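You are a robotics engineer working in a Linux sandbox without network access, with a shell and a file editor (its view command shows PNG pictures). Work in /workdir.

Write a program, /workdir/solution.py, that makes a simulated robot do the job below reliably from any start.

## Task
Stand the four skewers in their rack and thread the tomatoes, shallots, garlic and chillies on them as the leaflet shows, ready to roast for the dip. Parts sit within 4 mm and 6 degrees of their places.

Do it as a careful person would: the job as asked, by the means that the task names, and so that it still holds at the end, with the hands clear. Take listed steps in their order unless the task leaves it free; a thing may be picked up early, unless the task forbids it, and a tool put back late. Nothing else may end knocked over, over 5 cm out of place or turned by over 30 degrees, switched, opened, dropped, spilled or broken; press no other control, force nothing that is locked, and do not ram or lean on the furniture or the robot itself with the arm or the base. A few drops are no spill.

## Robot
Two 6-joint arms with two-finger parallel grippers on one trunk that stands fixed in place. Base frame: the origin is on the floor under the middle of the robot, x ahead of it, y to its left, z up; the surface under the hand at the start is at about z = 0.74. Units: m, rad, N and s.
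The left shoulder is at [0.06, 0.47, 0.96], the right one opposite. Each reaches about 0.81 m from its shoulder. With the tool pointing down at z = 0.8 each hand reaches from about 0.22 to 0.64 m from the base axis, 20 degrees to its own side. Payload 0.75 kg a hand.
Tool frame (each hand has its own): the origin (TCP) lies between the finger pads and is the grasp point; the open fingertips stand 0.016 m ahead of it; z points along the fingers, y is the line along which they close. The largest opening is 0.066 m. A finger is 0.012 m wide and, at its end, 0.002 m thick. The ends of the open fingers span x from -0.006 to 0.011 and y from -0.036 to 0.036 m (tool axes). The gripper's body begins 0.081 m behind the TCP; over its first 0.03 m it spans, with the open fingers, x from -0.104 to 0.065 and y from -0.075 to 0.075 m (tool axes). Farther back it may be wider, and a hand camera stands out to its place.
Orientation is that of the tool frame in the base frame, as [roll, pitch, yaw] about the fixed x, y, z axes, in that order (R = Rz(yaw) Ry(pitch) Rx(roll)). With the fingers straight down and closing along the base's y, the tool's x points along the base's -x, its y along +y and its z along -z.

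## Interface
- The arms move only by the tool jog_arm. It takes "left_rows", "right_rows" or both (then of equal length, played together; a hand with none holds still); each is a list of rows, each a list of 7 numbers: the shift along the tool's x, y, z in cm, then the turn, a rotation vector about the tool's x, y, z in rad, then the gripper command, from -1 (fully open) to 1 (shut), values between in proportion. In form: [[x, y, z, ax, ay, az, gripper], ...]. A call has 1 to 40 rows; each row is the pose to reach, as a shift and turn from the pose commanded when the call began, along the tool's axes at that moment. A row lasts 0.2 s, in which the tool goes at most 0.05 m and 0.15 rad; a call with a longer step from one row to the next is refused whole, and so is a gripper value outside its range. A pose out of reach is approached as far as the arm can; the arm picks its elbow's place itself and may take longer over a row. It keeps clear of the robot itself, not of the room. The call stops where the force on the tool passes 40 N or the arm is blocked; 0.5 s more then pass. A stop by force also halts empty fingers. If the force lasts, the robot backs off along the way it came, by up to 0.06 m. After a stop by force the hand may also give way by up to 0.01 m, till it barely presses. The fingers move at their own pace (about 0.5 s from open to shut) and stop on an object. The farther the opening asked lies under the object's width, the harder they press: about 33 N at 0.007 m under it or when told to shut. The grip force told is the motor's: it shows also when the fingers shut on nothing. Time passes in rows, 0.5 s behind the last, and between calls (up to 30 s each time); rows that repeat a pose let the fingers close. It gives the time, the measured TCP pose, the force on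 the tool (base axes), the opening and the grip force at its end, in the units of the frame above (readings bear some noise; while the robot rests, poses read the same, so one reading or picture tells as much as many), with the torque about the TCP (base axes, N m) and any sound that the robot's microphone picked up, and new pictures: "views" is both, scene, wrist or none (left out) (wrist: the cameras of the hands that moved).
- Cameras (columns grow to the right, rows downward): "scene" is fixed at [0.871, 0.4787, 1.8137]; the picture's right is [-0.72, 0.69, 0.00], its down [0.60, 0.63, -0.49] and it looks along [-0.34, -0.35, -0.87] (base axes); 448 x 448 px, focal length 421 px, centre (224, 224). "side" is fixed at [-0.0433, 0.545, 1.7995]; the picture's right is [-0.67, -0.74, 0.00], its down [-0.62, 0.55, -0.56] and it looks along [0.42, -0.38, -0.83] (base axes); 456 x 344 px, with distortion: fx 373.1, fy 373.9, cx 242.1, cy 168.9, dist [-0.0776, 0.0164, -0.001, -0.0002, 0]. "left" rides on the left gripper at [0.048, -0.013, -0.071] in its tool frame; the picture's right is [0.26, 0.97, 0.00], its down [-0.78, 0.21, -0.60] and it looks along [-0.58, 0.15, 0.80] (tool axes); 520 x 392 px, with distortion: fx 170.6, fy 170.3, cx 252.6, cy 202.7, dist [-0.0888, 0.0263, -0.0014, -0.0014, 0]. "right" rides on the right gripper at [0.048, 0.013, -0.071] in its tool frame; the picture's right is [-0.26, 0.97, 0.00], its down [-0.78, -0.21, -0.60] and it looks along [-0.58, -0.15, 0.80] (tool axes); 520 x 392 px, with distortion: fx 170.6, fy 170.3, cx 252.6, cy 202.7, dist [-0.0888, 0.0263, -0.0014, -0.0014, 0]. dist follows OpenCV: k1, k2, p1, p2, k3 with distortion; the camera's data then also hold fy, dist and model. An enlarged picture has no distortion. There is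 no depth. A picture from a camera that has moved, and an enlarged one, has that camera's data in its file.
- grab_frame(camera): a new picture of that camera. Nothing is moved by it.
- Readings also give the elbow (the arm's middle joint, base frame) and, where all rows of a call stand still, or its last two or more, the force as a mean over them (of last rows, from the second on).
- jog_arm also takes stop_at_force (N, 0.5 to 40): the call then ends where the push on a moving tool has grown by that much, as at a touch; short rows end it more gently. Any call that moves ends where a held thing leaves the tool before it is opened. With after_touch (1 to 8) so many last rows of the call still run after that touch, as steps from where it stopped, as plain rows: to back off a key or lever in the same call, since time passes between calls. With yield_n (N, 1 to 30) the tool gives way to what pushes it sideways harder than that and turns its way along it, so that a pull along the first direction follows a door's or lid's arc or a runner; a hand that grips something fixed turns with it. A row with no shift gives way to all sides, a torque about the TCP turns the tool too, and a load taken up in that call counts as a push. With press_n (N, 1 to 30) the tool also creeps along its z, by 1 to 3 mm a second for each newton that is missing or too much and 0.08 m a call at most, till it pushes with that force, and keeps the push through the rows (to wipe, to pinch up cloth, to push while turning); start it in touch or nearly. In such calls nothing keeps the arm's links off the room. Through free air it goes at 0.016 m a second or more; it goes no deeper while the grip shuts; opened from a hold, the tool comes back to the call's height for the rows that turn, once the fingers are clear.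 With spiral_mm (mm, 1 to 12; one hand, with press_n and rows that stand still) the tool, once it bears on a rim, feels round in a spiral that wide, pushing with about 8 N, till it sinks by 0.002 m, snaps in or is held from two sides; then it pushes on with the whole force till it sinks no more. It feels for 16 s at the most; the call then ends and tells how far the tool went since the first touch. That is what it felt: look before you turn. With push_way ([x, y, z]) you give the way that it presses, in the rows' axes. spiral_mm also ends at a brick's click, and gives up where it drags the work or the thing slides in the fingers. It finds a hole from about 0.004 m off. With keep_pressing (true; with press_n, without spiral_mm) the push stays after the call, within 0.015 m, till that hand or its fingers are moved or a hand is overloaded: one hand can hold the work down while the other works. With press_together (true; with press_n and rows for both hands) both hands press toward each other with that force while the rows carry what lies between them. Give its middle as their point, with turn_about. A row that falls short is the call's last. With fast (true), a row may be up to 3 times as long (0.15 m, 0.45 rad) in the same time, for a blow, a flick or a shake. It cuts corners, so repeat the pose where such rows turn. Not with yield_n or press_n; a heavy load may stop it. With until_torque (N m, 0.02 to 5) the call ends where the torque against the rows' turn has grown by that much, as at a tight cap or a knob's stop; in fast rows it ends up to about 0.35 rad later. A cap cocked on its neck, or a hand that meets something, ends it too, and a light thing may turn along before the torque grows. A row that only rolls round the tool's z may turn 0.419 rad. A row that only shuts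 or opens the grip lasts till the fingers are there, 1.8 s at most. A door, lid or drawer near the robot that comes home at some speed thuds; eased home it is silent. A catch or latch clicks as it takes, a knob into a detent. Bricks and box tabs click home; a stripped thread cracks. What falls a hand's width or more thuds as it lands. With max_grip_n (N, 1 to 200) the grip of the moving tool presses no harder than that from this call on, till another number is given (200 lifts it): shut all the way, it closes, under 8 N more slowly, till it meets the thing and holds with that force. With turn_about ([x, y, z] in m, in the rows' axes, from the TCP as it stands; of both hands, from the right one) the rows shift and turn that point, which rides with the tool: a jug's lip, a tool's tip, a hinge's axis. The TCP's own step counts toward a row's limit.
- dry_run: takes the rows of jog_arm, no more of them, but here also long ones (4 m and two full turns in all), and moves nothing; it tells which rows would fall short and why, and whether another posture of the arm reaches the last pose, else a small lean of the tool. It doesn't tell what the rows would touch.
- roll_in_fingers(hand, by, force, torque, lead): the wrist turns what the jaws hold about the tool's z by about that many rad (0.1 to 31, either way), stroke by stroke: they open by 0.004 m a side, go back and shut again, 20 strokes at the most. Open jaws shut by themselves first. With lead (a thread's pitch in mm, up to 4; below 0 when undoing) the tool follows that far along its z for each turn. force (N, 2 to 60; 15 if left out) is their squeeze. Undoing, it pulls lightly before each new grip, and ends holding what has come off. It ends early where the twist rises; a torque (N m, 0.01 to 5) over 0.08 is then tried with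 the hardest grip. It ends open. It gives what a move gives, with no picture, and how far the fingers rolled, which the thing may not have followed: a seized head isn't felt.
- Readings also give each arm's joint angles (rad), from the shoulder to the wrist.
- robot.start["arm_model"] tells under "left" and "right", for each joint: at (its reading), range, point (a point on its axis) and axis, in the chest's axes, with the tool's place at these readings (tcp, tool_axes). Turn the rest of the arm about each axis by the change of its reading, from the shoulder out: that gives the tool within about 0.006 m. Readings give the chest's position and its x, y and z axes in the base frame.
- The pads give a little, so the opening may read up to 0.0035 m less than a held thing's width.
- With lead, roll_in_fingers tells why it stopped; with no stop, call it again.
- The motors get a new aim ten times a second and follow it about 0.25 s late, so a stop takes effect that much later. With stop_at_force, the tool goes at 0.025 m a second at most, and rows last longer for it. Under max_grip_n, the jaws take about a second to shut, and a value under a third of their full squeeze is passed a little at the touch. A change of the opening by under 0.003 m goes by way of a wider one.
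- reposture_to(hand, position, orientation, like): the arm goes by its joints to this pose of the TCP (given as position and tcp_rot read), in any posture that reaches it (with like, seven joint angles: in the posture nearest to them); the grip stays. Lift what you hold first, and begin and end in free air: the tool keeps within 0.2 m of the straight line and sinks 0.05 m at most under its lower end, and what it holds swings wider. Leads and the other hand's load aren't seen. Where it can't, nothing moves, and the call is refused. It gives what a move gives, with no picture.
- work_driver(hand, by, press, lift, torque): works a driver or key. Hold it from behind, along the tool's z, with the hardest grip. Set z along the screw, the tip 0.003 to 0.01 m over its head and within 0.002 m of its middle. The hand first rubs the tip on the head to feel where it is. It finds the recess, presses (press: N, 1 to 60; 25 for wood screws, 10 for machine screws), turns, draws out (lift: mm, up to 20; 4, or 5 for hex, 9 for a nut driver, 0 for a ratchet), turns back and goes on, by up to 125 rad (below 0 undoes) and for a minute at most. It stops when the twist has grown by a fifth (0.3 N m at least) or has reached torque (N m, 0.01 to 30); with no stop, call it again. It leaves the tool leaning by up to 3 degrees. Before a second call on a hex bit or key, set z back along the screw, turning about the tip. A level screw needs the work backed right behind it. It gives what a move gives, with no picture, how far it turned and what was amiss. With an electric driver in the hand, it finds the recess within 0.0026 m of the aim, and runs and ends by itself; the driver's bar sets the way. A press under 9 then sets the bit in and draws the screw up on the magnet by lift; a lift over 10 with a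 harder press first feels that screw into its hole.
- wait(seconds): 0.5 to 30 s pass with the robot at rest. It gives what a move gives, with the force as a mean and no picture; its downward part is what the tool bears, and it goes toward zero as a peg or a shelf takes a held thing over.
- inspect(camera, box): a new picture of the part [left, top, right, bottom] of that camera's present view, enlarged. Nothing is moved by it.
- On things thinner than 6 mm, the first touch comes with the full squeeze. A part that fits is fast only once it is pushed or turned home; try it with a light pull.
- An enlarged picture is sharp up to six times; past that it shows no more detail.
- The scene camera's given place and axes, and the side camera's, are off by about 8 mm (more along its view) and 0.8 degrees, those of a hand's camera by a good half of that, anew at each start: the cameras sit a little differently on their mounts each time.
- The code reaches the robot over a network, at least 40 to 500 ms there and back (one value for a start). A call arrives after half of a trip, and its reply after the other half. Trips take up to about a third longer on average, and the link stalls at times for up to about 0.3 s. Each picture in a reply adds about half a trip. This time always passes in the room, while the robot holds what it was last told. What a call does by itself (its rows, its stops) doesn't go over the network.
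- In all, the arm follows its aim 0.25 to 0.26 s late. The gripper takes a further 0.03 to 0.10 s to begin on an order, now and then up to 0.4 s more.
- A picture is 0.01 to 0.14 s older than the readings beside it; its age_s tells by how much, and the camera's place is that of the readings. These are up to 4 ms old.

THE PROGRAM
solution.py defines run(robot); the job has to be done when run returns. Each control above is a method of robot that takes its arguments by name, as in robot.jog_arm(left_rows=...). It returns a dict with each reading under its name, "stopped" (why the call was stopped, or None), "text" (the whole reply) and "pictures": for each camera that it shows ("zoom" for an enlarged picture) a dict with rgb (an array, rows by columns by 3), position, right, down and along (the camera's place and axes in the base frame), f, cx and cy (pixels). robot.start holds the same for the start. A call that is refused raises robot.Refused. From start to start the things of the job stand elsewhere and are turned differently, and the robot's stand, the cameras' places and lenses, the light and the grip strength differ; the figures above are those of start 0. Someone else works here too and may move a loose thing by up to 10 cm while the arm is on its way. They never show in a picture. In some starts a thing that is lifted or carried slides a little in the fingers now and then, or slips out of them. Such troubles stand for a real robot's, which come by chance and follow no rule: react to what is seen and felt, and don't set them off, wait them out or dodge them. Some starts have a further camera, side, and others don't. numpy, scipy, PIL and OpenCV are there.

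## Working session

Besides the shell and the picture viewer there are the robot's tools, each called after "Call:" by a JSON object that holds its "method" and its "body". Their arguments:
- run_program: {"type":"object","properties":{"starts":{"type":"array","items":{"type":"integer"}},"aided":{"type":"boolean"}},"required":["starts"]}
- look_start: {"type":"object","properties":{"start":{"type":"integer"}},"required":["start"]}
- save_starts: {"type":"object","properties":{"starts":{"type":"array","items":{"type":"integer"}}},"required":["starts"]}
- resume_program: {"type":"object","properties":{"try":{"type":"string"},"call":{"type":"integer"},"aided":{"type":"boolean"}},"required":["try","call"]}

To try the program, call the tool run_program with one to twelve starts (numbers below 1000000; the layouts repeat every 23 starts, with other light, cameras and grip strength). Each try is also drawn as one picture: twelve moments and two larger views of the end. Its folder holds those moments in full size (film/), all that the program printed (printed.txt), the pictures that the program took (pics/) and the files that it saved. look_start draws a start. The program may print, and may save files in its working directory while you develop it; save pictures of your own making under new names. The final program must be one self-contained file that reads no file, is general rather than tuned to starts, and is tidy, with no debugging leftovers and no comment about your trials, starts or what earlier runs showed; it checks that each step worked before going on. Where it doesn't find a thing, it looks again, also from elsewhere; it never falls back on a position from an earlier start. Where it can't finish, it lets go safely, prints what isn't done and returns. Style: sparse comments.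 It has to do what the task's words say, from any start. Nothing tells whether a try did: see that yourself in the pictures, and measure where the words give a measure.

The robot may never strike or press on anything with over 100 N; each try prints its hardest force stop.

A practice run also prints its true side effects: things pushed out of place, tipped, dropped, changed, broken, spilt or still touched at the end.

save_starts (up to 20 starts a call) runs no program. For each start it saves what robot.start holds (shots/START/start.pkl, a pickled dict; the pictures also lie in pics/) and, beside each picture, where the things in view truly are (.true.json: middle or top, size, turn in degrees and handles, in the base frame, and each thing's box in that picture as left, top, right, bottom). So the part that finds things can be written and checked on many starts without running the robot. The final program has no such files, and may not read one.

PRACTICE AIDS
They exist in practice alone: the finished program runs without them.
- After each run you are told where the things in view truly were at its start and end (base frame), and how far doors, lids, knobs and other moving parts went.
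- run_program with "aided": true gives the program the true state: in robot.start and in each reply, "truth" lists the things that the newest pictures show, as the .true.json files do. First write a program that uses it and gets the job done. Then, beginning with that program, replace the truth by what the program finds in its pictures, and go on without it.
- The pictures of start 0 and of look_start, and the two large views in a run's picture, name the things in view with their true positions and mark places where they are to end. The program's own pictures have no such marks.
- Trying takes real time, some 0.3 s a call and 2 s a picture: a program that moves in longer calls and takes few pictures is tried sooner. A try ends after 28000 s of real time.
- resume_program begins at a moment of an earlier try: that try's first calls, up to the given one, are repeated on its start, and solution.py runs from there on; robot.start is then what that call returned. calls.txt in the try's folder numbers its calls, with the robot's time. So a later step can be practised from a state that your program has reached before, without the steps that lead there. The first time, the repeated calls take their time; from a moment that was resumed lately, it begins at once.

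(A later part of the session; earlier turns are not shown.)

```bash
cd /workdir && cat parts/60_scene.py parts/70_plan.py
```

```text
def moved(beads, pose):
    return np.c_[pose[0] + beads[:, :3] @ pose[1].T, beads[:, 3:]]


def upright(place):
    return Pose(place[0], rot(2, place[1]))


def rim(size, top, radius=0.004):
    x, y = size / 2 - radius
    xs, ys = (np.linspace(-k, k, int(k / 0.005)) for k in (x, y))
    return np.r_[lattice(xs, [-y, y], [top - radius], [radius]), lattice([-x, x], ys, [top - radius], [radius])]


RACK_BEADS = np.r_[rim(RACK_SIZE, RACK_RIM), lattice(SOCKETS[:, 0], [0], [0.012, 0.022], [0.015])]
TRAY_BEADS = rim(TRAY_SIZE, TRAY_RIM)
HOLDER_BEADS = np.r_[rim(HOLDER_SIZE, HOLDER_TOP, 0.006), rim(HOLDER_SIZE, HOLDER_TOP - 0.01, 0.006)]
LEAFLET_BEADS = moved(lattice([0.012], np.linspace(-0.205, 0.205, 17), np.linspace(0, 0.29, 12), [0.015]),
                      (np.zeros(3), rot(1, rad(25))))


class Thing:
    def __init__(self, kind, point, axes):
        self.kind, self.pose = kind, Pose(point, axes)
        self.socket = None

    @property
    def point(self):
        return self.pose.point

    def body(self):
        return self.point + self.kind.points @ self.pose.axes.T


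class Scene:
    """What is known to lie where."""

    def __init__(self, views):
        self.rack = find_rack(views)
        self.board, self.tray = find_trays(views)
        self.holder = find_holder(views, self.board)
        self.leaflet = find_leaflet(views)
        self.things = [Thing(SKEWER, slot + PLATE * UP, np.eye(3)) for slot in moved(SLOTS, upright(self.holder))]
        corners = slab(*TRAY_SIZE, 0, 0)
        self.front = min(moved(corners, upright(tray))[:, 0].min() for tray in (self.board, self.tray))

    def over_trays(self, points):
        return np.minimum(beyond(self.board, TRAY_SIZE, points), beyond(self.tray, TRAY_SIZE, points))

    def floor(self, points):
        return TABLE + PLATE * (self.over_trays(points) < 0)

    def resting_height(self, kind, point):
        """The height of a vegetable's middle, unless it may lie on a rim."""
        gap = self.over_trays(point)
        clear = gap > 0.012 or gap < -0.022
        return self.floor(point) + kind.half if clear else None

    def sockets(self):
        return moved(SOCKETS, upright(self.rack)) * [1, 1, 0] + (TABLE + SEAT) * UP

    def stack(self, socket):
        return sorted((t for t in self.things if t.socket == socket), key=lambda t: t.point[2])

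    def obstacles(self, ignore=(), rack=True):
        fixed = [(TRAY_BEADS, self.board), (TRAY_BEADS, self.tray), (HOLDER_BEADS, self.holder),
                 (LEAFLET_BEADS, self.leaflet)] + [(RACK_BEADS, self.rack)] * rack
        return np.concatenate([moved(beads, upright(place)) for beads, place in fixed]
                              + [moved(t.kind.beads, t.pose) for t in self.things if t not in ignore])


def box(xs, ys, zs):
    return lattice(xs, ys, zs) / 1000


def faces(points):
    return np.unique(ConvexHull(points).equations.round(6), axis=0).astype(np.float32)


PALM = [box((-30, 30), (-75, 75), (-125, -81)), box((-104, 0), (-24, 24), (-140, -83)),
        box((30, 67), (-36, 36), (-115, -62)), box((-48, 48), (-48, 48), (-235, -110))]
PALM_FACES = [faces(piece) for piece in PALM]
FINGER_FACES = [faces(BLADE + [0, 0, 0.001]), faces(KNUCKLE)]


def clearance(arm, pose, opening, beads, load=None):
    """Least gap between the beads and the hand, its forearm and its load, for each of many poses."""
    points, axes = pose
    opening = np.broadcast_to(opening, len(points))
    gaps = np.empty(len(points))
    q = arm.joints(points, axes)
    for k in range(0, len(points), 200):
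        p, a = points[k:k + 200], axes[k:k + 200]
        wrist = p - HAND * a[..., 2]
        back = -(rot(2, q[k:k + 200, 0]) @ rot(1, q[k:k + 200, 1] + q[k:k + 200, 2]))[..., 2]
        low = (p[:, None] + np.concatenate(PALM) @ a.transpose(0, 2, 1))[..., 2].min(-1) - TABLE - PLATE
        i, j = np.nonzero(norm(beads[:, :3] - p[:, None]) < 0.11 + 2 * np.clip(beads[:, 2] - p[:, 2:] + 0.04, 0, 0.15))
        local = np.einsum('ki,kij->kj', beads[j, :3] - p[i], a[i]).astype(np.float32)
        side = np.c_[local[:, 0], np.abs(local[:, 1]) - opening[k + i] / 2, local[:, 2]]
        gap = np.min([(side @ f[:, :3].T + f[:, 3]).max(-1, initial=-1) for f in FINGER_FACES]
                     + [(local @ f[:, :3].T + f[:, 3]).max(-1, initial=-1) for f in PALM_FACES], 0)
        offset = beads[j, :3] - wrist[i]
        along = np.clip((offset * back[i]).sum(-1), 0, FOREARM)
        gap = np.minimum(gap, norm(offset - along[:, None] * back[i]) - 0.04)
        if load is not None:
            gap = np.minimum(gap, (norm(local[:, None] - load[:, :3]) - load[:, 3]).min(-1, initial=1))
        np.minimum.at(low, i, gap - beads[j, 3])
        gaps[k:k + 200] = low
    return gaps


AZIMUTHS, TILTS = rad(np.arange(0, 360, 10)), rad([-12, 0, 10, 20, 28, 35, 42, 50])
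AZIMUTH, TILT = lattice(AZIMUTHS, TILTS).T
HOVER = 0.045
Grips = namedtuple('Grips', 'pose width cost')
Goal = namedtuple('Goal', 'point yaw lift skewer')


def tip_heading(rack_yaw):
    """Where the tips point in the leaflet: away from the cook, at 70 degrees to the rack."""
    return wrap(rack_yaw + rad(70 + 45), np.pi) - rad(45)


def grips_of(kind):
    """Tool poses in a thing's own frame, the width that each grips and how poor a grip it is."""
    axes = tool_axes(AZIMUTH, TILT)
    depth = min(kind.half - 0.0025, 0.009) / (np.cos(TILT) + np.abs(np.sin(TILT)))
    pad = np.c_[0.003 + np.sign(TILT) * np.maximum(0.006 - depth, 0), 0 * depth, 0.016 - depth]
    point = kind.grip * UP - (axes @ pad[..., None])[..., 0]
    along, across = kind.points @ heading(AZIMUTH).T, kind.points @ heading(AZIMUTH + np.pi / 2).T
    width = 2 * (np.abs(across) * (np.abs(along) < 0.013)).max(0)
    askew = np.abs(wrap(AZIMUTH, np.pi)) / kind.slant
    cost = np.where(askew < 4.6, np.minimum(askew ** 2, 4 + askew), np.inf) + 0.6 * (TILT / rad(40)) ** 2
    if kind is SKEWER:
        cost += 4 * ramp(TILT, rad(20), 0)
    return Grips(Pose(point, axes), width, cost)


def pick_from(pose, index):
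    return Pose(pose[0][index], pose[1][index])


def effort(arm, pose, lift, opening, beads):
    """How hard it is to come down to each of these tool poses from that much higher."""
    spare = np.minimum(arm.spare(*pose), arm.spare(*lifted(pose, lift)))
    cost = np.where(spare > 0.15, 4 * ramp(spare, 1, 0.15) ** 2, np.inf)
    near = np.flatnonzero(spare > 0.15)
    pose, opening = pick_from(pose, near), np.broadcast_to(opening, len(spare))[near]
    gap = np.min([clearance(arm, lifted(pose, height), opening, beads) + 0.1 * height
                  for height in np.linspace(0, np.max(lift), int(np.max(lift) / 0.04) + 1)], 0)
    cost[near] += 2 * (np.maximum(0.012 - gap, 0) / 0.012) ** 2 + 15 * ramp(gap, 0.002, -0.002)
    return cost


def pick_effort(scene, arm, thing):
    """The effort of each grip on a thing where it is, and the opening to come down with."""
    grips = grips_of(thing.kind)
    beads = scene.obstacles([thing] + (scene.stack(thing.socket) if thing.socket is not None else []))
    pose = carry(thing.pose, grips.pose)
    margins = np.array([0.018, 0.008])
    costs = [effort(arm, pose, HOVER, grips.width + margin, beads) + 0.008 / margin for margin in margins]
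    return np.min(costs, 0) + grips.cost, grips.width + margins[np.argmin(costs, 0)]


def goal_yaws(kind, goal):
    return AZIMUTHS if not kind.period else goal.yaw + np.arange(0, 6, kind.period)


def shortfall(goal, pose):
    """How far above its goal a vegetable has to be let go for the skewer's tip to clear the palm."""
    if goal.skewer is None:
        return np.zeros(pose.point.shape[:-1])
    tip = goal.skewer.point + SKEWER.length * UP
    return np.maximum(((pose.point - tip) * pose.axes[..., 2]).sum(-1) - 0.074, 0) / -pose.axes[..., 2, 2]


def goal_effort(scene, arm, thing, goal, pose, width):
    beads = scene.obstacles([thing] + (scene.stack(goal.skewer.socket) if goal.skewer else []))
    short = shortfall(goal, pose)
    return effort(arm, lifted(pose, short), goal.lift - short, width + 0.012, beads) + 50 * short


def put_effort(scene, arm, thing, goal):
    """The effort of bringing a thing to its goal with each grip."""
    grips = grips_of(thing.kind)
    pose = carry(Pose(goal.point, rot(2, goal.yaw)), grips.pose)
    cost = goal_effort(scene, arm, thing, goal, pose, grips.width).reshape(len(AZIMUTHS), -1)
    turns = np.round((goal_yaws(thing.kind, goal) - goal.yaw) / AZIMUTHS[1]).astype(int)
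    return np.min([np.roll(cost, -turn, 0) for turn in turns], 0).ravel()


class Stops:
    """Free places to lay a vegetable down on its way, and the effort of each grip at each heading there."""

    def __init__(self, scene, arms, thing, keep_off=()):
        kind, grips = thing.kind, grips_of(thing.kind)
        beads = scene.obstacles([thing])
        points = lattice(np.arange(scene.front + 0.02, 0.6, 0.02), np.arange(-0.3, 0.45, 0.02), [0.0])
        room = (norm(points[:, None, :2] - beads[:, :2]) - beads[:, 3]).min(-1) - kind.reach
        for place in [scene.rack, *keep_off]:
            room = np.minimum(room, beyond(place, RACK_SIZE, points) - kind.reach - 0.01)
        far = np.max([norm((points - arm.base)[:, :2]) for arm in arms], 0)
        chosen = []
        for k in np.argsort(far - np.minimum(room, 0.04)):
            if room[k] > 0.012 and len(chosen) < 24 and all(norm(points[k] - p) > 0.035 for p in chosen):
                chosen.append(points[k])
        if not chosen:
            raise Trouble('no free place to lay a %s down' % kind.name)
        self.points = np.array(chosen)
        self.points[:, 2] = scene.floor(self.points) + kind.half
        self.costs = {}
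        for arm in arms:
            cost = np.array([effort(arm, Pose(point + grips.pose.point, grips.pose.axes), HOVER,
                                    grips.width.min() + 0.02, beads) for point in self.points])
            cost = cost.reshape(len(chosen), len(AZIMUTHS), -1)
            turned = np.stack([np.roll(cost, -turn, 1) for turn in range(len(AZIMUTHS))], 1)
            self.costs[arm] = turned.reshape(len(chosen), len(AZIMUTHS), -1)


def onward(scene, arms, thing, goal, stops):
    """For each stop and heading, the effort of taking the thing up again and to its goal."""
    extra = grips_of(thing.kind).cost
    if goal is None:
        return np.minimum((stops.costs[arms[0]] + extra).min(-1), 5)
    return np.min([(stops.costs[arm] + extra + put_effort(scene, arm, thing, goal)).min(-1) for arm in arms], 0)


def choose_grip(scene, arms, thing, goal, keep_off=()):
    """The arm, grip and opening to take a thing with, and whether it goes straight to its goal."""
    picks = {arm: pick_effort(scene, arm, thing) for arm in arms}
    options = []
    if goal:
        options = [(picks[arm][0] + put_effort(scene, arm, thing, goal), arm, True) for arm in arms]
    if thing.kind is not SKEWER and min([cost.min() for cost, _, _ in options] + [9]) > 5:
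        stops = Stops(scene, arms, thing, keep_off)
        rest = onward(scene, arms, thing, goal, stops)[..., None]
        for arm in arms:
            there = (stops.costs[arm] + rest).min((0, 1)).reshape(len(AZIMUTHS), -1)
            options.append((picks[arm][0] + there.ravel() + 4, arm, False))
    cost, arm, direct = min(options, key=lambda option: option[0].min())
    if not np.isfinite(cost.min()):
        raise Trouble('no way to bring a %s to its place' % thing.kind.name)
    return arm, cost.argmin(), picks[arm][1][cost.argmin()], direct, cost.min()


def choose_stop(scene, arms, arm, goal, keep_off=()):
    """Where to lay down what the arm holds."""
    thing = arm.load
    stops = Stops(scene, arms, thing, keep_off)
    rest = onward(scene, arms, thing, goal, stops)
    places = Pose(np.repeat(stops.points, len(AZIMUTHS), 0), np.tile(rot(2, AZIMUTHS), (len(stops.points), 1, 1)))
    cost = effort(arm, carry(places, invert(arm.hold)), HOVER, arm.width + 0.016, scene.obstacles([thing]))
    best = np.argmin(cost + np.minimum(rest, 100).ravel())
    if not np.isfinite(cost[best]):
        raise Trouble('no place in reach to lay a %s down' % thing.kind.name)
    return Goal(places.point[best], yaw_of(places.axes[best]), HOVER, None)


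def rack_efforts(arms, points, yaws):
    """How awkward the sockets of racks at these places are for threading (left) and for skewers (right)."""
    sockets = points[:, None] * [1, 1, 0] + SOCKETS[:, :1] * heading(yaws)[:, None]
    left, right = arms
    outward = np.arctan2(*(sockets - right.base)[..., 1::-1].transpose(2, 0, 1))
    along = tip_heading(yaws)[:, None] + 0 * outward
    total = 0
    for arm, azimuth, tilts, heights in ((left, along, (0, 10, 20, 28, 35), (0.87, 0.945)),
                                         (right, outward, (20, 28, 35, 42, 50), (0.825, 0.875))):
        costs = []
        for tilt in tilts:
            axes = tool_axes(azimuth, rad(tilt))
            spare = np.min([arm.spare(sockets + z * UP, axes) for z in heights], 0)
            beyond_reach = np.maximum(norm(sockets + heights[1] * UP - HAND * axes[..., 2] - arm.base) - 0.6, 0)
            costs.append(8 * ramp(spare, 1.1, 0.3) ** 2 + 150 * beyond_reach + 1.2 * ((tilt - tilts[0]) / 30) ** 2)
        total = total + np.min(costs, 0).sum(-1)
    return total


Drag = namedtuple('Drag', 'cost arm grip way blocking')


def dragged(rack, arms, shifts, steps=10):
    """The ways of a rack drawn by points that far along it; it trails like a cart."""
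    grips = rack.point + arms[:, None] * heading(rack.yaw)
    yaws = [np.full(len(arms), rack.yaw)]
    for _ in range(steps):
        across = (shifts * heading(yaws[-1] + np.pi / 2)).sum(-1) / steps
        yaws.append(yaws[-1] + across * arms / (arms ** 2 + 0.08 ** 2))
    yaws = np.array(yaws).T
    grips = grips[:, None] + shifts[:, None] * np.linspace(0, 1, steps + 1)[:, None]
    return grips - arms[:, None, None] * heading(yaws), yaws


def rack_grip(scene, arms, along, way):
    """The best grip on that socket for drawing the rack that way."""
    axes = tool_axes(AZIMUTH, TILT)
    grips = Pose([along, 0, SOCKET_TOP - 0.008] - axes @ [0.003, 0, 0.008], axes)
    beads = scene.obstacles([t for t in scene.things if t.socket is None and t.kind is not SKEWER
                             and beyond(way[0], RACK_SIZE, t.point) > 0.06], rack=False)
    costs = [(TILT / rad(40)) ** 2 + np.max([effort(arm, carry(upright(place), grips), HOVER, 0.05, beads)
                                             for place in way[::5]], 0) for arm in arms]
    side, index = np.unravel_index(np.argmin(costs), np.shape(costs))
    return costs[side][index], arms[side], pick_from(grips, index)


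def choose_drag(scene, arms):
    """The drag that best brings the rack into both arms' reach, or None if it stands well."""
    rack = scene.rack
    along, x, y = lattice(SOCKETS[:, 0], *[np.arange(-0.18, 0.181, 0.015)] * 2).T
    points, yaws = dragged(rack, along, np.c_[x, y, 0 * x])
    edge = rim(RACK_SIZE, 0, 0)[::4, :3]
    outlines = points[:, ::2, None] + edge @ rot(2, -yaws[:, ::2])
    room = np.minimum(scene.over_trays(outlines), outlines[..., 0] - scene.front + 0.03).min(-1)
    free = np.flatnonzero(room[:, 1:].min(-1) > min(room[0, 0] - 0.001, 0.012))
    costs = rack_efforts(arms, points[free, -1], yaws[free, -1]) + 8 * np.hypot(x, y)[free] + 3
    loose = [t for t in scene.things if t.socket is None and t.kind is not SKEWER]
    spots = np.array([t.point for t in loose]).reshape(-1, 3)
    local = ((spots - points[free, :, None]) @ rot(2, yaws[free]))
    hit = outside(local, RACK_SIZE).min(1) < np.array([t.kind.reach + 0.008 for t in loose])
    costs += 1.5 * hit.sum(-1)
    best = Drag(rack_efforts(arms, rack.point[None], np.array([rack.yaw]))[0], None, None, None, None)
    for k in np.argsort(costs)[:60]:
        if costs[k] < best.cost:
            way = [Place(*place) for place in zip(points[free[k]], yaws[free[k]])]
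            cost, arm, grip = rack_grip(scene, arms, along[free[k]], way)
            if costs[k] + cost < best.cost:
                best = Drag(costs[k] + cost, arm, grip, way, [t for t, h in zip(loose, hit[k]) if h])
    note('  drag cost', best.cost)  # dev
    return best if best.arm else None


def raised(arm, pose, height):
    """The pose taken up to that height, and drawn in as far as the arm's reach asks."""
    point = pose.point + max(height - pose.point[2], 0) * UP
    inward = unit((arm.base - point + HAND * pose.axes[:, 2]) * [1, 1, 0])
    points = point + np.arange(0, 0.15, 0.005)[:, None] * inward
    spare = np.minimum(arm.spare(points, pose.axes), min(arm.spare(*pose), 1) - 1e-6)
    return Pose(points[spare.argmax()], pose.axes)


def route(scene, arm, goal, opening):
    """A clear joint path: up, across and down."""
    start = arm.pose()
    beads = scene.obstacles([arm.load])
    load = moved(arm.load.kind.beads, arm.hold) if arm.load else None
    best = -np.inf, None
    for height in (0, 0.85, 0.9, 0.95, 0.99, 1.03, 1.08):
        first, second = raised(arm, start, height), raised(arm, goal, height)
        a, b = arm.joints(*first), arm.joints(*second)
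        across = np.linspace(a, b, int(max(np.abs(b - a) / [0.06, 0.06, 0.06, 0.12, 0.12, 0.12])) + 2)
        path = np.clip(np.r_[arm.line(*first), across, arm.line(*goal, start=second)], JOINT_MIN, JOINT_MAX)
        poses = arm.pose(np.r_[[arm.q], path])
        gaps = clearance(arm, poses, opening, beads, load)
        wanted = np.min([gaps[k] + 0.25 * norm(poses.point - poses.point[k]) for k in (0, -1)], 0)
        dip = poses.point[:, 2].min() - min(start.point[2], goal.point[2], 0.85) + 0.005
        margin = min((gaps - np.minimum(wanted, 0.025)).min() + 0.002, dip)
        if margin > best[0]:
            best = margin, path
        if margin > 0:
            break
    return best[1]
```

```bash
cd /workdir && cat parts/50_calib.py parts/55_layout.py; cat dev/rec.py dev/replay.py dev/build.sh
```

```text
Sighting = namedtuple('Sighting', 'view kind ray noise')
ERROR_SIZES = np.r_[[0.025] * 6, [0.005] * 3, [0.004] * 3, [0.007] * 3]


def on_table(point):
    return 0.2 < point[0] < 0.83 and -0.62 < point[1] < 0.8


def sightings(view, kinds=KINDS):
    found = []
    for colour in dict.fromkeys(kind.colour for kind in kinds):
        for ray, radius, slender, yellow in blobs(view, colour):
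            for kind in kinds:
                point = view.at_height(ray, TABLE + kind.half + PLATE / 2)
                far = norm(point - view.point)
                if (kind.colour is colour and far < 0.75 and on_table(point)
                        and kind.patch[0] < 1000 * radius * far < kind.patch[1]
                        and kind.slender[0] <= slender < kind.slender[1]):
                    found.append(Sighting(view, kind, ray, 0.001 + 0.002 * far + 0.1 * kind.reach * (kind.period > 4)))
    return found


def ground(sighting):
    return sighting.view.at_height(sighting.ray, TABLE + sighting.kind.half + PLATE / 2)


def cluster(seen, points, radius):
    """Groups the sightings of one thing, nearest views first."""
    groups = []
    for k in np.argsort([norm(p - s.view.point) for s, p in zip(seen, points)]):
        s, point = seen[k], points[k]
        gaps = [norm(np.mean(points[g[:4]], 0) - point)
                if seen[g[0]].kind is s.kind and all(seen[j].view is not s.view for j in g) else 1
                for g in groups]
        if gaps and min(gaps) < radius * max(1, norm(point - s.view.point) / 0.35):
            groups[np.argmin(gaps)].append(k)
        else:
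            groups.append([k])
    return [[seen[k] for k in g] for g in groups if len(g) >= 3]


def adjust(arms, groups, tips, heights=None):
    """Bundle adjustment of the arms' errors and the things' places; returns the places."""
    seen = [s for g in groups for s in g]
    thing = np.repeat(np.arange(len(groups)), [len(g) for g in groups])
    rays, noise = np.array([s.ray for s in seen]), np.array([s.noise for s in seen])
    joints = np.array([s.view.q for s in seen])
    mine = [np.array([s.view.arm is arm for s in seen]) for arm in arms]
    start = np.array([np.median([ground(s) for s in g], 0) for g in groups])
    leeway = np.tile([0.05, 0.05, 0.004], (len(groups), 1))
    for k, height in enumerate(heights or []):
        if height:
            start[k, 2], leeway[k, 2] = height, 0.0005

    def misfits(x):
        places = start + x[15 * len(arms):].reshape(-1, 3) * leeway
        local, extra = np.zeros(rays.shape), []
        for k, arm in enumerate(arms):
            arm.errors = x[15 * k:15 * k + 15] * ERROR_SIZES
            point, axes = arm.pose(joints[mine[k]])
            eye, eye_axes = arm.eye()
            local[mine[k]] = (np.einsum('ki,kij->kj', places[thing[mine[k]]] - point, axes) - eye) @ eye_axes
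            for corner, ray in tips[arm]:
                extra.extend(np.cross((corner - eye) @ eye_axes, ray) / 0.0002)
        return places, np.cross(local, rays), extra

    def residuals(x):
        _, gaps, extra = misfits(x)
        gaps = gaps / noise[:, None]
        size = norm(gaps)[:, None] + 1e-9
        return np.r_[(gaps * np.sqrt(4 * np.log1p(size ** 2 / 4)) / size).ravel(), extra, x]

    first = np.r_[np.concatenate([arm.errors / ERROR_SIZES for arm in arms]), np.zeros(start.size)]
    places = misfits(least_squares(residuals, first, ftol=1e-4, max_nfev=25).x)[0]
    for view in {s.view for s in seen}:
        view.place()
    return places


def fingertips(views):
    """The fingertips' upper corners: where they are on the tool and in which direction they are seen."""
    view = views[0]
    light = cv2.GaussianBlur(np.max([v.rgb.max(-1) for v in views], 0).astype(np.float32), (0, 0), 0.7)
    dark = (light < np.mean(np.percentile(light, [3, 40]))).astype(np.uint8)
    dark = cv2.morphologyEx(dark, cv2.MORPH_OPEN, np.ones((2, 2), np.uint8), anchor=(0, 0))
    pixels = np.argwhere(dark)[:, ::-1]
    found = []
    for side in (1, -1):
        corner = FINGERTIP + [0, side * view.width / 2, 0]
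        expected, outward = view.project(view.tool[0] + np.array([corner, corner + [0.004, -0.002 * side, 0]])
                                         @ view.tool[1].T)
        near = pixels[norm(pixels - expected) < 0.2 * view.focal[0]]
        if len(near) > 50:
            height = near @ unit(outward - expected)
            found.append((corner, view.rays(near[height > height.max() - 1].mean(0))[0]))
    return found


def grey_point(views):
    rgb = np.array([view.smooth[:200:4, ::4] for view in views])
    a, b = chroma(rgb, (0, 0))
    grey = (rgb[..., 1] > 70) & (rgb.max(-1) < 245) & (np.hypot(a, b) < 0.2)
    return np.array([np.median(a[grey]), np.median(b[grey])])


def fit_piece(views, kind, point, yaw, sigma):
    """Best fit of an upright vegetable; tries all headings if yaw is None."""
    parts = kind.parts[:1]
    if yaw is None and kind.period:
        starts = np.arange(0, kind.period, np.pi / 4)
        fits = [fit(views, parts, point, rot(2, a), np.r_[sigma[:5], 0.25], 2) for a in starts]
        best = max(fits, key=lambda f: f.score)
        return fit(views, parts, best.point, best.axes, np.r_[sigma[:5], 0.1])
    return fit(views, parts, point, rot(2, yaw or 0.0), sigma)


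def calibrate(arms, views, tips):
    """Learns the arms' errors from the vegetables seen in many postures; returns their sightings and axes."""
    seen = {arm: [s for view in views[arm] for s in sightings(view)] for arm in arms}
    maps = []
    for arm in arms:
        for radius in (0.03, 0.02, 0.01):
            groups = cluster(seen[arm], np.array([ground(s) for s in seen[arm]]), radius)
            if len(groups) < 4:
                raise Trouble('too few vegetables seen to check the arms by')
            places = adjust([arm], groups, tips)
        maps.append([(g[0].kind, p) for g, p in zip(groups, places)])
    shifts = np.array([p - o for kind, p in maps[0] for other, o in maps[1] if kind is other and norm(p - o) < 0.1])
    shift = shifts[np.argmax(np.exp(-(norm(shifts - shifts[:, None]) / 0.015) ** 2).sum(1))]
    both = seen[arms[0]] + seen[arms[1]]
    for radius in (0.018, 0.008):
        points = np.array([ground(s) + shift * (s.view.arm is arms[1]) for s in both])
        groups, shift = cluster(both, points, radius), 0
        places = adjust(arms, groups, tips)
    exact = []
    for group, place in zip(groups, places):
        kind = group[0].kind
        near = sorted(group, key=lambda s: norm(s.view.point - place))[:5]
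        whole = fit_piece([s.view for s in near], kind, place, None, [0.003] * 3 + [0.01] * 3)
        rays = []
        for s in group:
            own = fit([s.view], kind.parts[:1], whole.point, whole.axes, [0.0015] * 3 + [0.002] * 3, 2)
            local = (own.point - s.view.point) @ s.view.axes
            if own.score > 0.7 and own.count > 50:
                rays.append(Sighting(s.view, kind, unit(local), 0.00015 + 0.0006 * norm(local)))
        if len(rays) >= 2:
            exact.append((rays, whole.axes))
    return [rays for rays, _ in exact], [axes for _, axes in exact]


CELL = 0.003
GRID = np.stack(np.meshgrid(np.arange(0.15, 0.85, CELL), np.arange(-0.65, 0.85, CELL), [0.0], indexing='ij'), -1)[:, :, 0]
Place = namedtuple('Place', 'point yaw')


def plan_view(views, height, feature):
    """A map of some feature of the pictures, as it lies at that height."""
    points = GRID + height * UP
    total, weights = np.zeros((2,) + GRID.shape[:2])
    for view in views:
        weight = view.sees(points) * (view.point[2] - height) ** 2 / norm(points - view.point) ** 6
        weight *= (points - view.point) @ view.axes[:, 2] > 0.03
        rgb = view.sample(view.project(points))
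        total += weight * feature(*chroma(rgb, view.arm.white), rgb.mean(-1) / np.median(view.rgb[:200]))
        weights += weight
    return (total / (weights + 1e-3)).astype(np.float32)


def match(image, template, angles, allowed=True):
    """Where a template, given as a function of its own x and y, fits a map best."""
    steps = np.arange(-75, 76) * CELL
    offsets = np.stack(np.meshgrid(steps, steps, [0.0], indexing='ij'), -1)[:, :, 0]
    best = -np.inf, None
    for angle in angles:
        kernel = template((offsets @ rot(2, angle))[..., :2]).astype(np.float32)
        scores = cv2.filter2D(image, -1, kernel, borderType=cv2.BORDER_CONSTANT) * allowed
        if scores.max() > best[0]:
            best = scores.max(), Place(GRID[np.unravel_index(scores.argmax(), scores.shape)] + TABLE * UP, angle)
    return best


def outside(points, size):
    """Distance of points outside a centred rectangle; negative within."""
    gaps = np.abs(points[..., :2]) - size / 2
    return norm(np.maximum(gaps, 0)) + np.minimum(gaps.max(-1), 0)


def band(size, inner, outer):
    def template(points):
        gap = outside(points, size)
        plus = (gap > inner[0]) & (gap <= inner[1])
        minus = (gap > outer[0]) & (gap <= outer[1]) & ~plus
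        return plus / plus.sum() - minus / minus.sum()
    return template


def beyond(place, size, points):
    return outside((points - place.point) @ rot(2, place.yaw), size)


def find_rack(views):
    dark = plan_view(views, TABLE + RACK_RIM / 2, lambda a, b, light: ramp(light, 0.6, 0.4) * is_grey(a, b, light))
    score, place = match(dark, band(RACK_SIZE, (-0.05, 0), (0, 0.02)), rad(np.arange(0, 180, 3)))
    result = fit(views, [RACK_PLATE], place.point, rot(2, place.yaw), [0.004, 0.004, 0.001, 0.002, 0.002, 0.03])
    if score < 0.4 or result.score < 0.4:
        raise Trouble('the rack was not found')
    return Place(result.point, yaw_of(result.axes))


def find_trays(views):
    """The wooden board and the steel tray."""
    def lines(a, b, light):
        return np.minimum(norm(np.stack(np.gradient(np.log(light + 0.1)), -1)), 0.1) * 10

    angles = rad(np.arange(-90, 90, 2))
    wood = plan_view(views, TABLE + TRAY_RIM / 2, is_wood)
    score, board = match(wood, band(TRAY_SIZE, (-0.05, 0), (0, 0.02)), angles)
    edges = plan_view(views, TABLE + TRAY_RIM / 2, lines)
    clear = beyond(board, TRAY_SIZE, GRID) > 0.12
    other, tray = match(edges, band(TRAY_SIZE, (-0.009, 0.001), (-0.03, 0.015)), angles, clear)
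    if score < 0.4 or other < 0.12:
        raise Trouble('the board or the tray was not found')
    return board, tray


def find_holder(views, board):
    """The skewers' holder, by their grey guards against the wood."""
    def guards(points):
        gaps = norm(points[..., None, :] - SLOTS[:, :2]).min(-1)
        return (gaps < 0.011) / (gaps < 0.011).sum() - 0.5 * (gaps < 0.024) / (gaps < 0.024).sum()

    grey = plan_view(views, TABLE + PLATE + SKEWER.guard, lambda a, b, light: is_grey(a, b, light) * ramp(light, 0.4, 0.6))
    angles = board.yaw + np.pi / 2 + rad(np.arange(-12, 13, 2))
    score, holder = match(grey, guards, angles, beyond(board, TRAY_SIZE, GRID) < -0.06)
    if score < 0.1:
        raise Trouble('the skewers were not found')
    return holder


def find_leaflet(views):
    """The middle of the leaflet's foot, by its white lower margin."""
    def margin(points):
        along = np.abs(points[..., 1]) < LEAFLET[1] / 2
        plus = along & (np.abs(points[..., 0] - 0.009) < 0.009)
        minus = ~plus & (outside(points - [0.009, 0], np.array([0.018, LEAFLET[1]])) < 0.02) & (points[..., 0] < 0.018)
        return plus / plus.sum() - minus / minus.sum()

    paper = plan_view(views, TABLE, lambda a, b, light: np.log(np.maximum(light, 0.95)))
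    return match(paper, margin, rad(np.arange(-24, 25, 2)), (GRID[..., 0] > 0.6) & (np.abs(GRID[..., 1]) < 0.35))[1]


# ---- dev only ----
import pickle as _pk, traceback as _tb
LOG = []
TEXT = []
def _fmt(x):
    if isinstance(x, (float, np.floating)): return '%.3g' % x if abs(x) < 1 else '%.1f' % x
    if isinstance(x, np.ndarray): return '[' + ' '.join(_fmt(float(v)) if np.abs(x).max() < 1 else '%.1f' % v for v in x.ravel()) + ']'
    return str(x)
def note(*a):
    TEXT.append('%d ' % (len(_REC[0].calls) - 1) + ' '.join(_fmt(x) for x in a))
def trace(tag, result, before):
    note('    ~' + tag, '%.2f/%d' % (result.score, result.count), np.round((result.point - before[0]) * 1000, 1) + 0.0, np.round(np.degrees(logm(result.axes @ before[1].T)), 1) + 0.0)
    LOG.append((tag, len(_REC[0].calls) - 1, tuple(result), tuple(before)))
def _strip(r):
    if not isinstance(r, dict): return r
    o = dict(r)
    if o.get('pictures'): o['pictures'] = {k: {a: b for a, b in v.items() if a != 'rgb'} for k, v in o['pictures'].items()}
    return o
def _by():
    import sys
    f = sys._getframe(2); n = []
    while f and len(n) < 7: n.append(f.f_code.co_name); f = f.f_back
    return n
class _Rec:
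    def __init__(s, robot):
        s._r = robot; s.start = robot.start; s.Refused = robot.Refused; s.calls = [('start', {}, _strip(robot.start))]
    def __getattr__(s, name):
        f = getattr(s._r, name)
        def g(**kw):
            try: r = f(**kw)
            except s.Refused as e:
                s.calls.append((name, kw, 'refused: %s' % e)); raise
            s.calls.append((name, dict(kw, _by=_by()), _strip(r))); return r
        return g
def _plain(x):
    if isinstance(x, (tuple, list)): return [_plain(v) for v in x]
    return x
_run = run
_REC = [None]
def run(robot):
    rec = _REC[0] = _Rec(robot)
    try: _run(rec)
    except Exception:
        TEXT.append(_tb.format_exc()); print(_tb.format_exc()[-300:])
    finally:
        if not getattr(robot, 'replay', None) is True:
            _pk.dump((rec.calls, _plain(LOG)), open('rec.pkl', 'wb')); open('log.txt', 'w').write('\n'.join(TEXT) + '\n')
"""Replays a recorded run against the current parts (or the run's own solution) and draws the fits."""
import sys; sys.path.insert(0,'/workdir/dev'); sys.path.insert(0,'/workdir/tools')
from load import *; from mont import mont
class Stop(BaseException): pass
class Replay:
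    replay=True
    class Refused(Exception): pass
    def __init__(s,d,until):
        s.calls,s.log=load(d); s.k=0; s.until=until
        s.start=dict(s.calls[0][2]); s.start['pictures']={c:picture(s.calls,0,c) for c in ('left','right')}
    def __getattr__(s,name):
        def f(**kw):
            s.k+=1
            if s.k>=len(s.calls) or s.k>s.until: raise Stop
            fr=sys._getframe(1); asked=[]
            while fr: asked.append(fr.f_code.co_name); fr=fr.f_back
            while True:
                n,kw0,r=s.calls[s.k]; by=kw0.get('_by')
                if ('settle' in by and 'settle' not in asked) if by else (n=='jog_arm' and name!=n):
                    for a in s.job[0].arms: a.read(r)
                    s.k+=1
                elif ('settle' in asked and 'settle' not in by) if by else (name=='jog_arm' and name!=n):
                    s.k-=1; return s.last
                else: break
            if n=='jog_arm': s.last=r
            if n!=name: print('diverged at',s.k,n,name); raise Stop
            if isinstance(r,str): raise s.Refused(r)
            r=dict(r)
            if r.get('pictures'): r['pictures']={c:picture(s.calls,s.k,c) for c in r['pictures']}
            return r
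        return f
def draw(G,view,parts,poses,gamma=0.7):
    im=((view.rgb[...,::-1]/255.)**gamma*255).astype(np.uint8).copy()
    cv2.drawContours(im,cv2.findContours(view.hidden.astype(np.uint8),cv2.RETR_LIST,cv2.CHAIN_APPROX_NONE)[0],-1,(255,128,0),1)
    for pose,c in zip(poses,((0,255,255),(0,255,0))):
        for part in parts:
            for u in view.project(G['silhouette'](view,pose[0]+part.points@pose[1].T,part.count)[0]):
                if np.abs(u).max()<2000: cv2.circle(im,tuple((u*8).round().astype(int)),8,c,-1,cv2.LINE_AA,3)
    return im
def replay(d,until=10**9,own=True,patch=None):
    G={'__name__':'sol'}
    src=open(f'/workdir/runs/{d}/solution.py').read() if own else open('/workdir/solution.py').read()
    exec(compile(src,'sol','exec'),G); rb=Replay(d,until); F=[]; fit=G['fit']; trace=G['trace']; last=[None]
    def fit2(views,parts,*a,**k):
        last[0]=(views,parts); return fit(views,parts,*a,**k)
    def trace2(tag,result,before):
        trace(tag,result,before); F.append((rb.k,tag,*last[0],before,result))
    G['fit']=fit2; G['trace']=trace2; J=rb.job=[]; init=G['Job'].__init__
    def init2(s,r): J.append(s); init(s,r)
    G['Job'].__init__=init2
    if patch: patch(G)
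    try: G['run'](rb)
    except Stop: pass
    G['fit']=fit
    return G,J[0],F,rb
def show(G,F,ks,out='/workdir/tmp/a.png',cols=3):
    sel=[f for f in F if f[0] in ks]
    mont([draw(G,f[2][0],f[3],(f[4],f[5])) for f in sel],out,cols,1.0,['%d %s %.2f'%(f[0],f[1],f[5].score) for f in sel])
if __name__=='__main__':
    ks=[int(a) for a in sys.argv[2:]]; G,job,F,rb=replay(sys.argv[1],max(ks)); show(G,F,ks)
#!/bin/bash
cd /workdir
if [ "$1" = final ]; then cat parts/*.py | grep -v '# dev$' > solution.py; else cat parts/*.py dev/rec.py > solution.py; fi
python -c "import solution" && wc -l solution.py
```

Call:
{"method": "run_program", "body": {"starts": [0,3,14], "aided": true}}

```text
start 0: the program ran to its end; ended at 910 s after 572 calls; force stops 0; side effects: none; picture: runs/013_start0/film.png
truly, at the start (base frame, m): skewer rack middle [0.518, 0.068, 0.756], turned 1.0 degrees; skewer middle [0.528, -0.174, 0.826], turned -93.0 degrees; skewer middle [0.526, -0.234, 0.826], turned -93.0 degrees; skewer middle [0.523, -0.294, 0.826], turned -93.0 degrees; skewer middle [0.52, -0.354, 0.826], turned -93.0 degrees; small tomato middle [0.356, 0.547, 0.756], turned 93.0 degrees; small tomato middle [0.615, 0.573, 0.756], turned -161.0 degrees; small tomato middle [0.583, 0.329, 0.761], turned 130.0 degrees; small tomato middle [0.472, 0.278, 0.761], turned -63.0 degrees; shallot middle [0.32, 0.465, 0.758], turned -168.0 degrees; shallot middle [0.337, 0.128, 0.753], turned 10.0 degrees; shallot middle [0.461, 0.433, 0.758], turned 179.0 degrees; shallot middle [0.308, 0.185, 0.753], turned -10.0 degrees; garlic clove middle [0.317, -0.044, 0.748], turned -136.0 degrees; garlic clove middle [0.669, 0.266, 0.748], turned -86.0 degrees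; garlic clove middle [0.676, 0.403, 0.748], turned -43.0 degrees
truly, at the end (base frame, m): skewer rack middle [0.41, 0.06, 0.756], turned 5.0 degrees; skewer middle [0.305, 0.051, 0.829], turned -97.0 degrees; skewer middle [0.375, 0.057, 0.829], turned -88.0 degrees; skewer middle [0.445, 0.063, 0.829], turned -87.0 degrees; skewer middle [0.514, 0.074, 0.829], turned -95.0 degrees; small tomato middle [0.445, 0.062, 0.815], turned 133.0 degrees; small tomato middle [0.375, 0.057, 0.815], turned 180.0 degrees; small tomato middle [0.305, 0.051, 0.815], turned -161.0 degrees; small tomato middle [0.514, 0.073, 0.816], turned 128.0 degrees; shallot middle [0.514, 0.076, 0.846], turned -110.0 degrees; shallot middle [0.305, 0.051, 0.845], turned 88.0 degrees; shallot middle [0.375, 0.058, 0.845], turned 76.0 degrees; shallot middle [0.445, 0.062, 0.845], turned 75.0 degrees; garlic clove middle [0.305, 0.05, 0.867], turned -106.0 degrees; garlic clove middle [0.527, -0.008, 0.748], turned -105.0 degrees; garlic clove middle [0.444, 0.063, 0.867], turned -106.0 degrees

start 3: the program ran to its end; ended at 456 s after 293 calls; force stops 0; side effects: sk skewer0 is still touched; picture: runs/013_start3/film.png
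truly, at the start (base frame, m): skewer rack middle [0.507, 0.032, 0.756], turned -90.0 degrees; skewer middle [0.519, -0.221, 0.826], turned -93.0 degrees; skewer middle [0.516, -0.281, 0.826], turned -93.0 degrees; skewer middle [0.513, -0.341, 0.826], turned -93.0 degrees; skewer middle [0.51, -0.401, 0.826], turned -93.0 degrees; small tomato middle [0.587, 0.385, 0.761], turned -38.0 degrees; small tomato middle [0.335, 0.344, 0.761], turned 33.0 degrees; small tomato middle [0.55, 0.262, 0.762], turned 116.0 degrees; small tomato middle [0.52, 0.52, 0.758], turned 45.0 degrees; shallot middle [0.429, 0.182, 0.753], turned -94.0 degrees; shallot middle [0.364, 0.185, 0.753], turned 5.0 degrees; shallot middle [0.721, 0.298, 0.753], turned 121.0 degrees; shallot middle [0.613, 0.068, 0.753], turned 122.0 degrees; garlic clove middle [0.332, 0.417, 0.753], turned 147.0 degrees; garlic clove middle [0.659, 0.455, 0.748], turned 177.0 degrees; garlic clove middle [0.416, 0.562, 0.748], turned 82.0 degrees
truly, at the end (base frame, m): skewer rack middle [0.385, 0.021, 0.756], turned -132.0 degrees; skewer middle [0.249, -0.069, 0.802], turned -77.0 degrees; skewer middle [0.361, -0.005, 0.829], turned -88.0 degrees; skewer middle [0.408, 0.047, 0.829], turned -88.0 degrees; skewer middle [0.492, 0.197, 0.758], turned 153.0 degrees; small tomato middle [0.361, -0.006, 0.815], turned -88.0 degrees; small tomato middle [0.456, 0.099, 0.788], turned -66.0 degrees; small tomato middle [0.585, 0.332, 0.761], turned 115.0 degrees; small tomato middle [0.34, -0.035, 0.768], turned -126.0 degrees; shallot middle [0.282, 0.041, 0.753], turned 180.0 degrees; shallot middle [0.364, 0.185, 0.753], turned 5.0 degrees; shallot middle [0.721, 0.298, 0.753], turned 121.0 degrees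; shallot middle [0.613, 0.068, 0.753], turned 122.0 degrees; garlic clove middle [0.332, 0.417, 0.753], turned 147.0 degrees; garlic clove middle [0.659, 0.455, 0.748], turned 177.0 degrees; garlic clove middle [0.416, 0.562, 0.748], turned 82.0 degrees
 index, opening):
           ~~~~~~~~~^^^^^^^^^^^^^^^^^^^^^^^^^^^^
  File "solution.py", line 1409, in take
    self.find_again(arm, thing)
    ~~~~~~~~~~~~~~~^^^^^^^^^^^^
  File "solution.py", line 1384, in find_again
    raise Trouble('lost a ' + thing.kind.name)
<run_path>.Trouble: lost a tomato

start 14: the program ran to its end; ended at 683 s after 377 calls; force stops 0; side effects: none; picture: runs/013_start14/film.png
truly, at the start (base frame, m): skewer rack middle [0.462, -0.003, 0.756], turned -89.0 degrees; skewer middle [0.521, -0.247, 0.826], turned -89.0 degrees; skewer middle [0.523, -0.307, 0.826], turned -89.0 degrees; skewer middle [0.524, -0.367, 0.826], turned -89.0 degrees; skewer middle [0.525, -0.427, 0.826], turned -89.0 degrees; small tomato middle [0.378, 0.538, 0.756], turned -26.0 degrees; small tomato middle [0.73, 0.364, 0.756], turned -137.0 degrees; small tomato middle [0.34, 0.381, 0.761], turned 3.0 degrees; small tomato middle [0.41, 0.213, 0.761], turned 23.0 degrees; shallot middle [0.563, 0.504, 0.753], turned 91.0 degrees; shallot middle [0.347, 0.299, 0.758], turned 95.0 degrees; shallot middle [0.631, 0.027, 0.753], turned 80.0 degrees; shallot middle [0.564, 0.004, 0.753], turned 149.0 degrees; garlic clove middle [0.362, 0.116, 0.748], turned 175.0 degrees; garlic clove middle [0.491, 0.509, 0.748], turned 140.0 degrees; garlic clove middle [0.483, 0.172, 0.748], turned -5.0 degrees
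truly, at the end (base frame, m): skewer rack middle [0.403, -0.019, 0.756], turned -108.0 degrees; skewer middle [0.369, -0.119, 0.829], turned -77.0 degrees; skewer middle [0.392, -0.052, 0.829], turned -80.0 degrees; skewer middle [0.413, 0.014, 0.829], turned -79.0 degrees; skewer middle [0.436, 0.081, 0.829], turned -56.0 degrees; small tomato middle [0.414, 0.013, 0.815], turned -137.0 degrees; small tomato middle [0.392, -0.053, 0.815], turned -157.0 degrees; small tomato middle [0.436, 0.08, 0.815], turned -66.0 degrees; small tomato middle [0.382, -0.087, 0.767], turned -103.0 degrees; shallot middle [0.414, 0.015, 0.845], turned 138.0 degrees; shallot middle [0.454, 0.17, 0.754], turned 13.0 degrees; shallot middle [0.631, 0.027, 0.753], turned 80.0 degrees; shallot middle [0.369, -0.118, 0.812], turned 143.0 degrees; garlic clove middle [0.362, 0.116, 0.748], turned 175.0 degrees; garlic clove middle [0.491, 0.509, 0.748], turned 140.0 degrees; garlic clove middle [0.485, 0.172, 0.748], turned -8.0 degrees
d(arm, socket))
    ~~~~~~~~~~^^^^^^^^^^^^^^^^^^^^^^^^^^^^^^^^^^^^^^^^^^^^^^^^^^^^^^^^^^^^^^^^^^^^^^^^^^^^^^^^^^^^^
  File "solution.py", line 1547, in bring
    raise Trouble('a %s could not be brought to its place' % thing.kind.name)
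<run_path>.Trouble: a shallot could not be brought to its place
```

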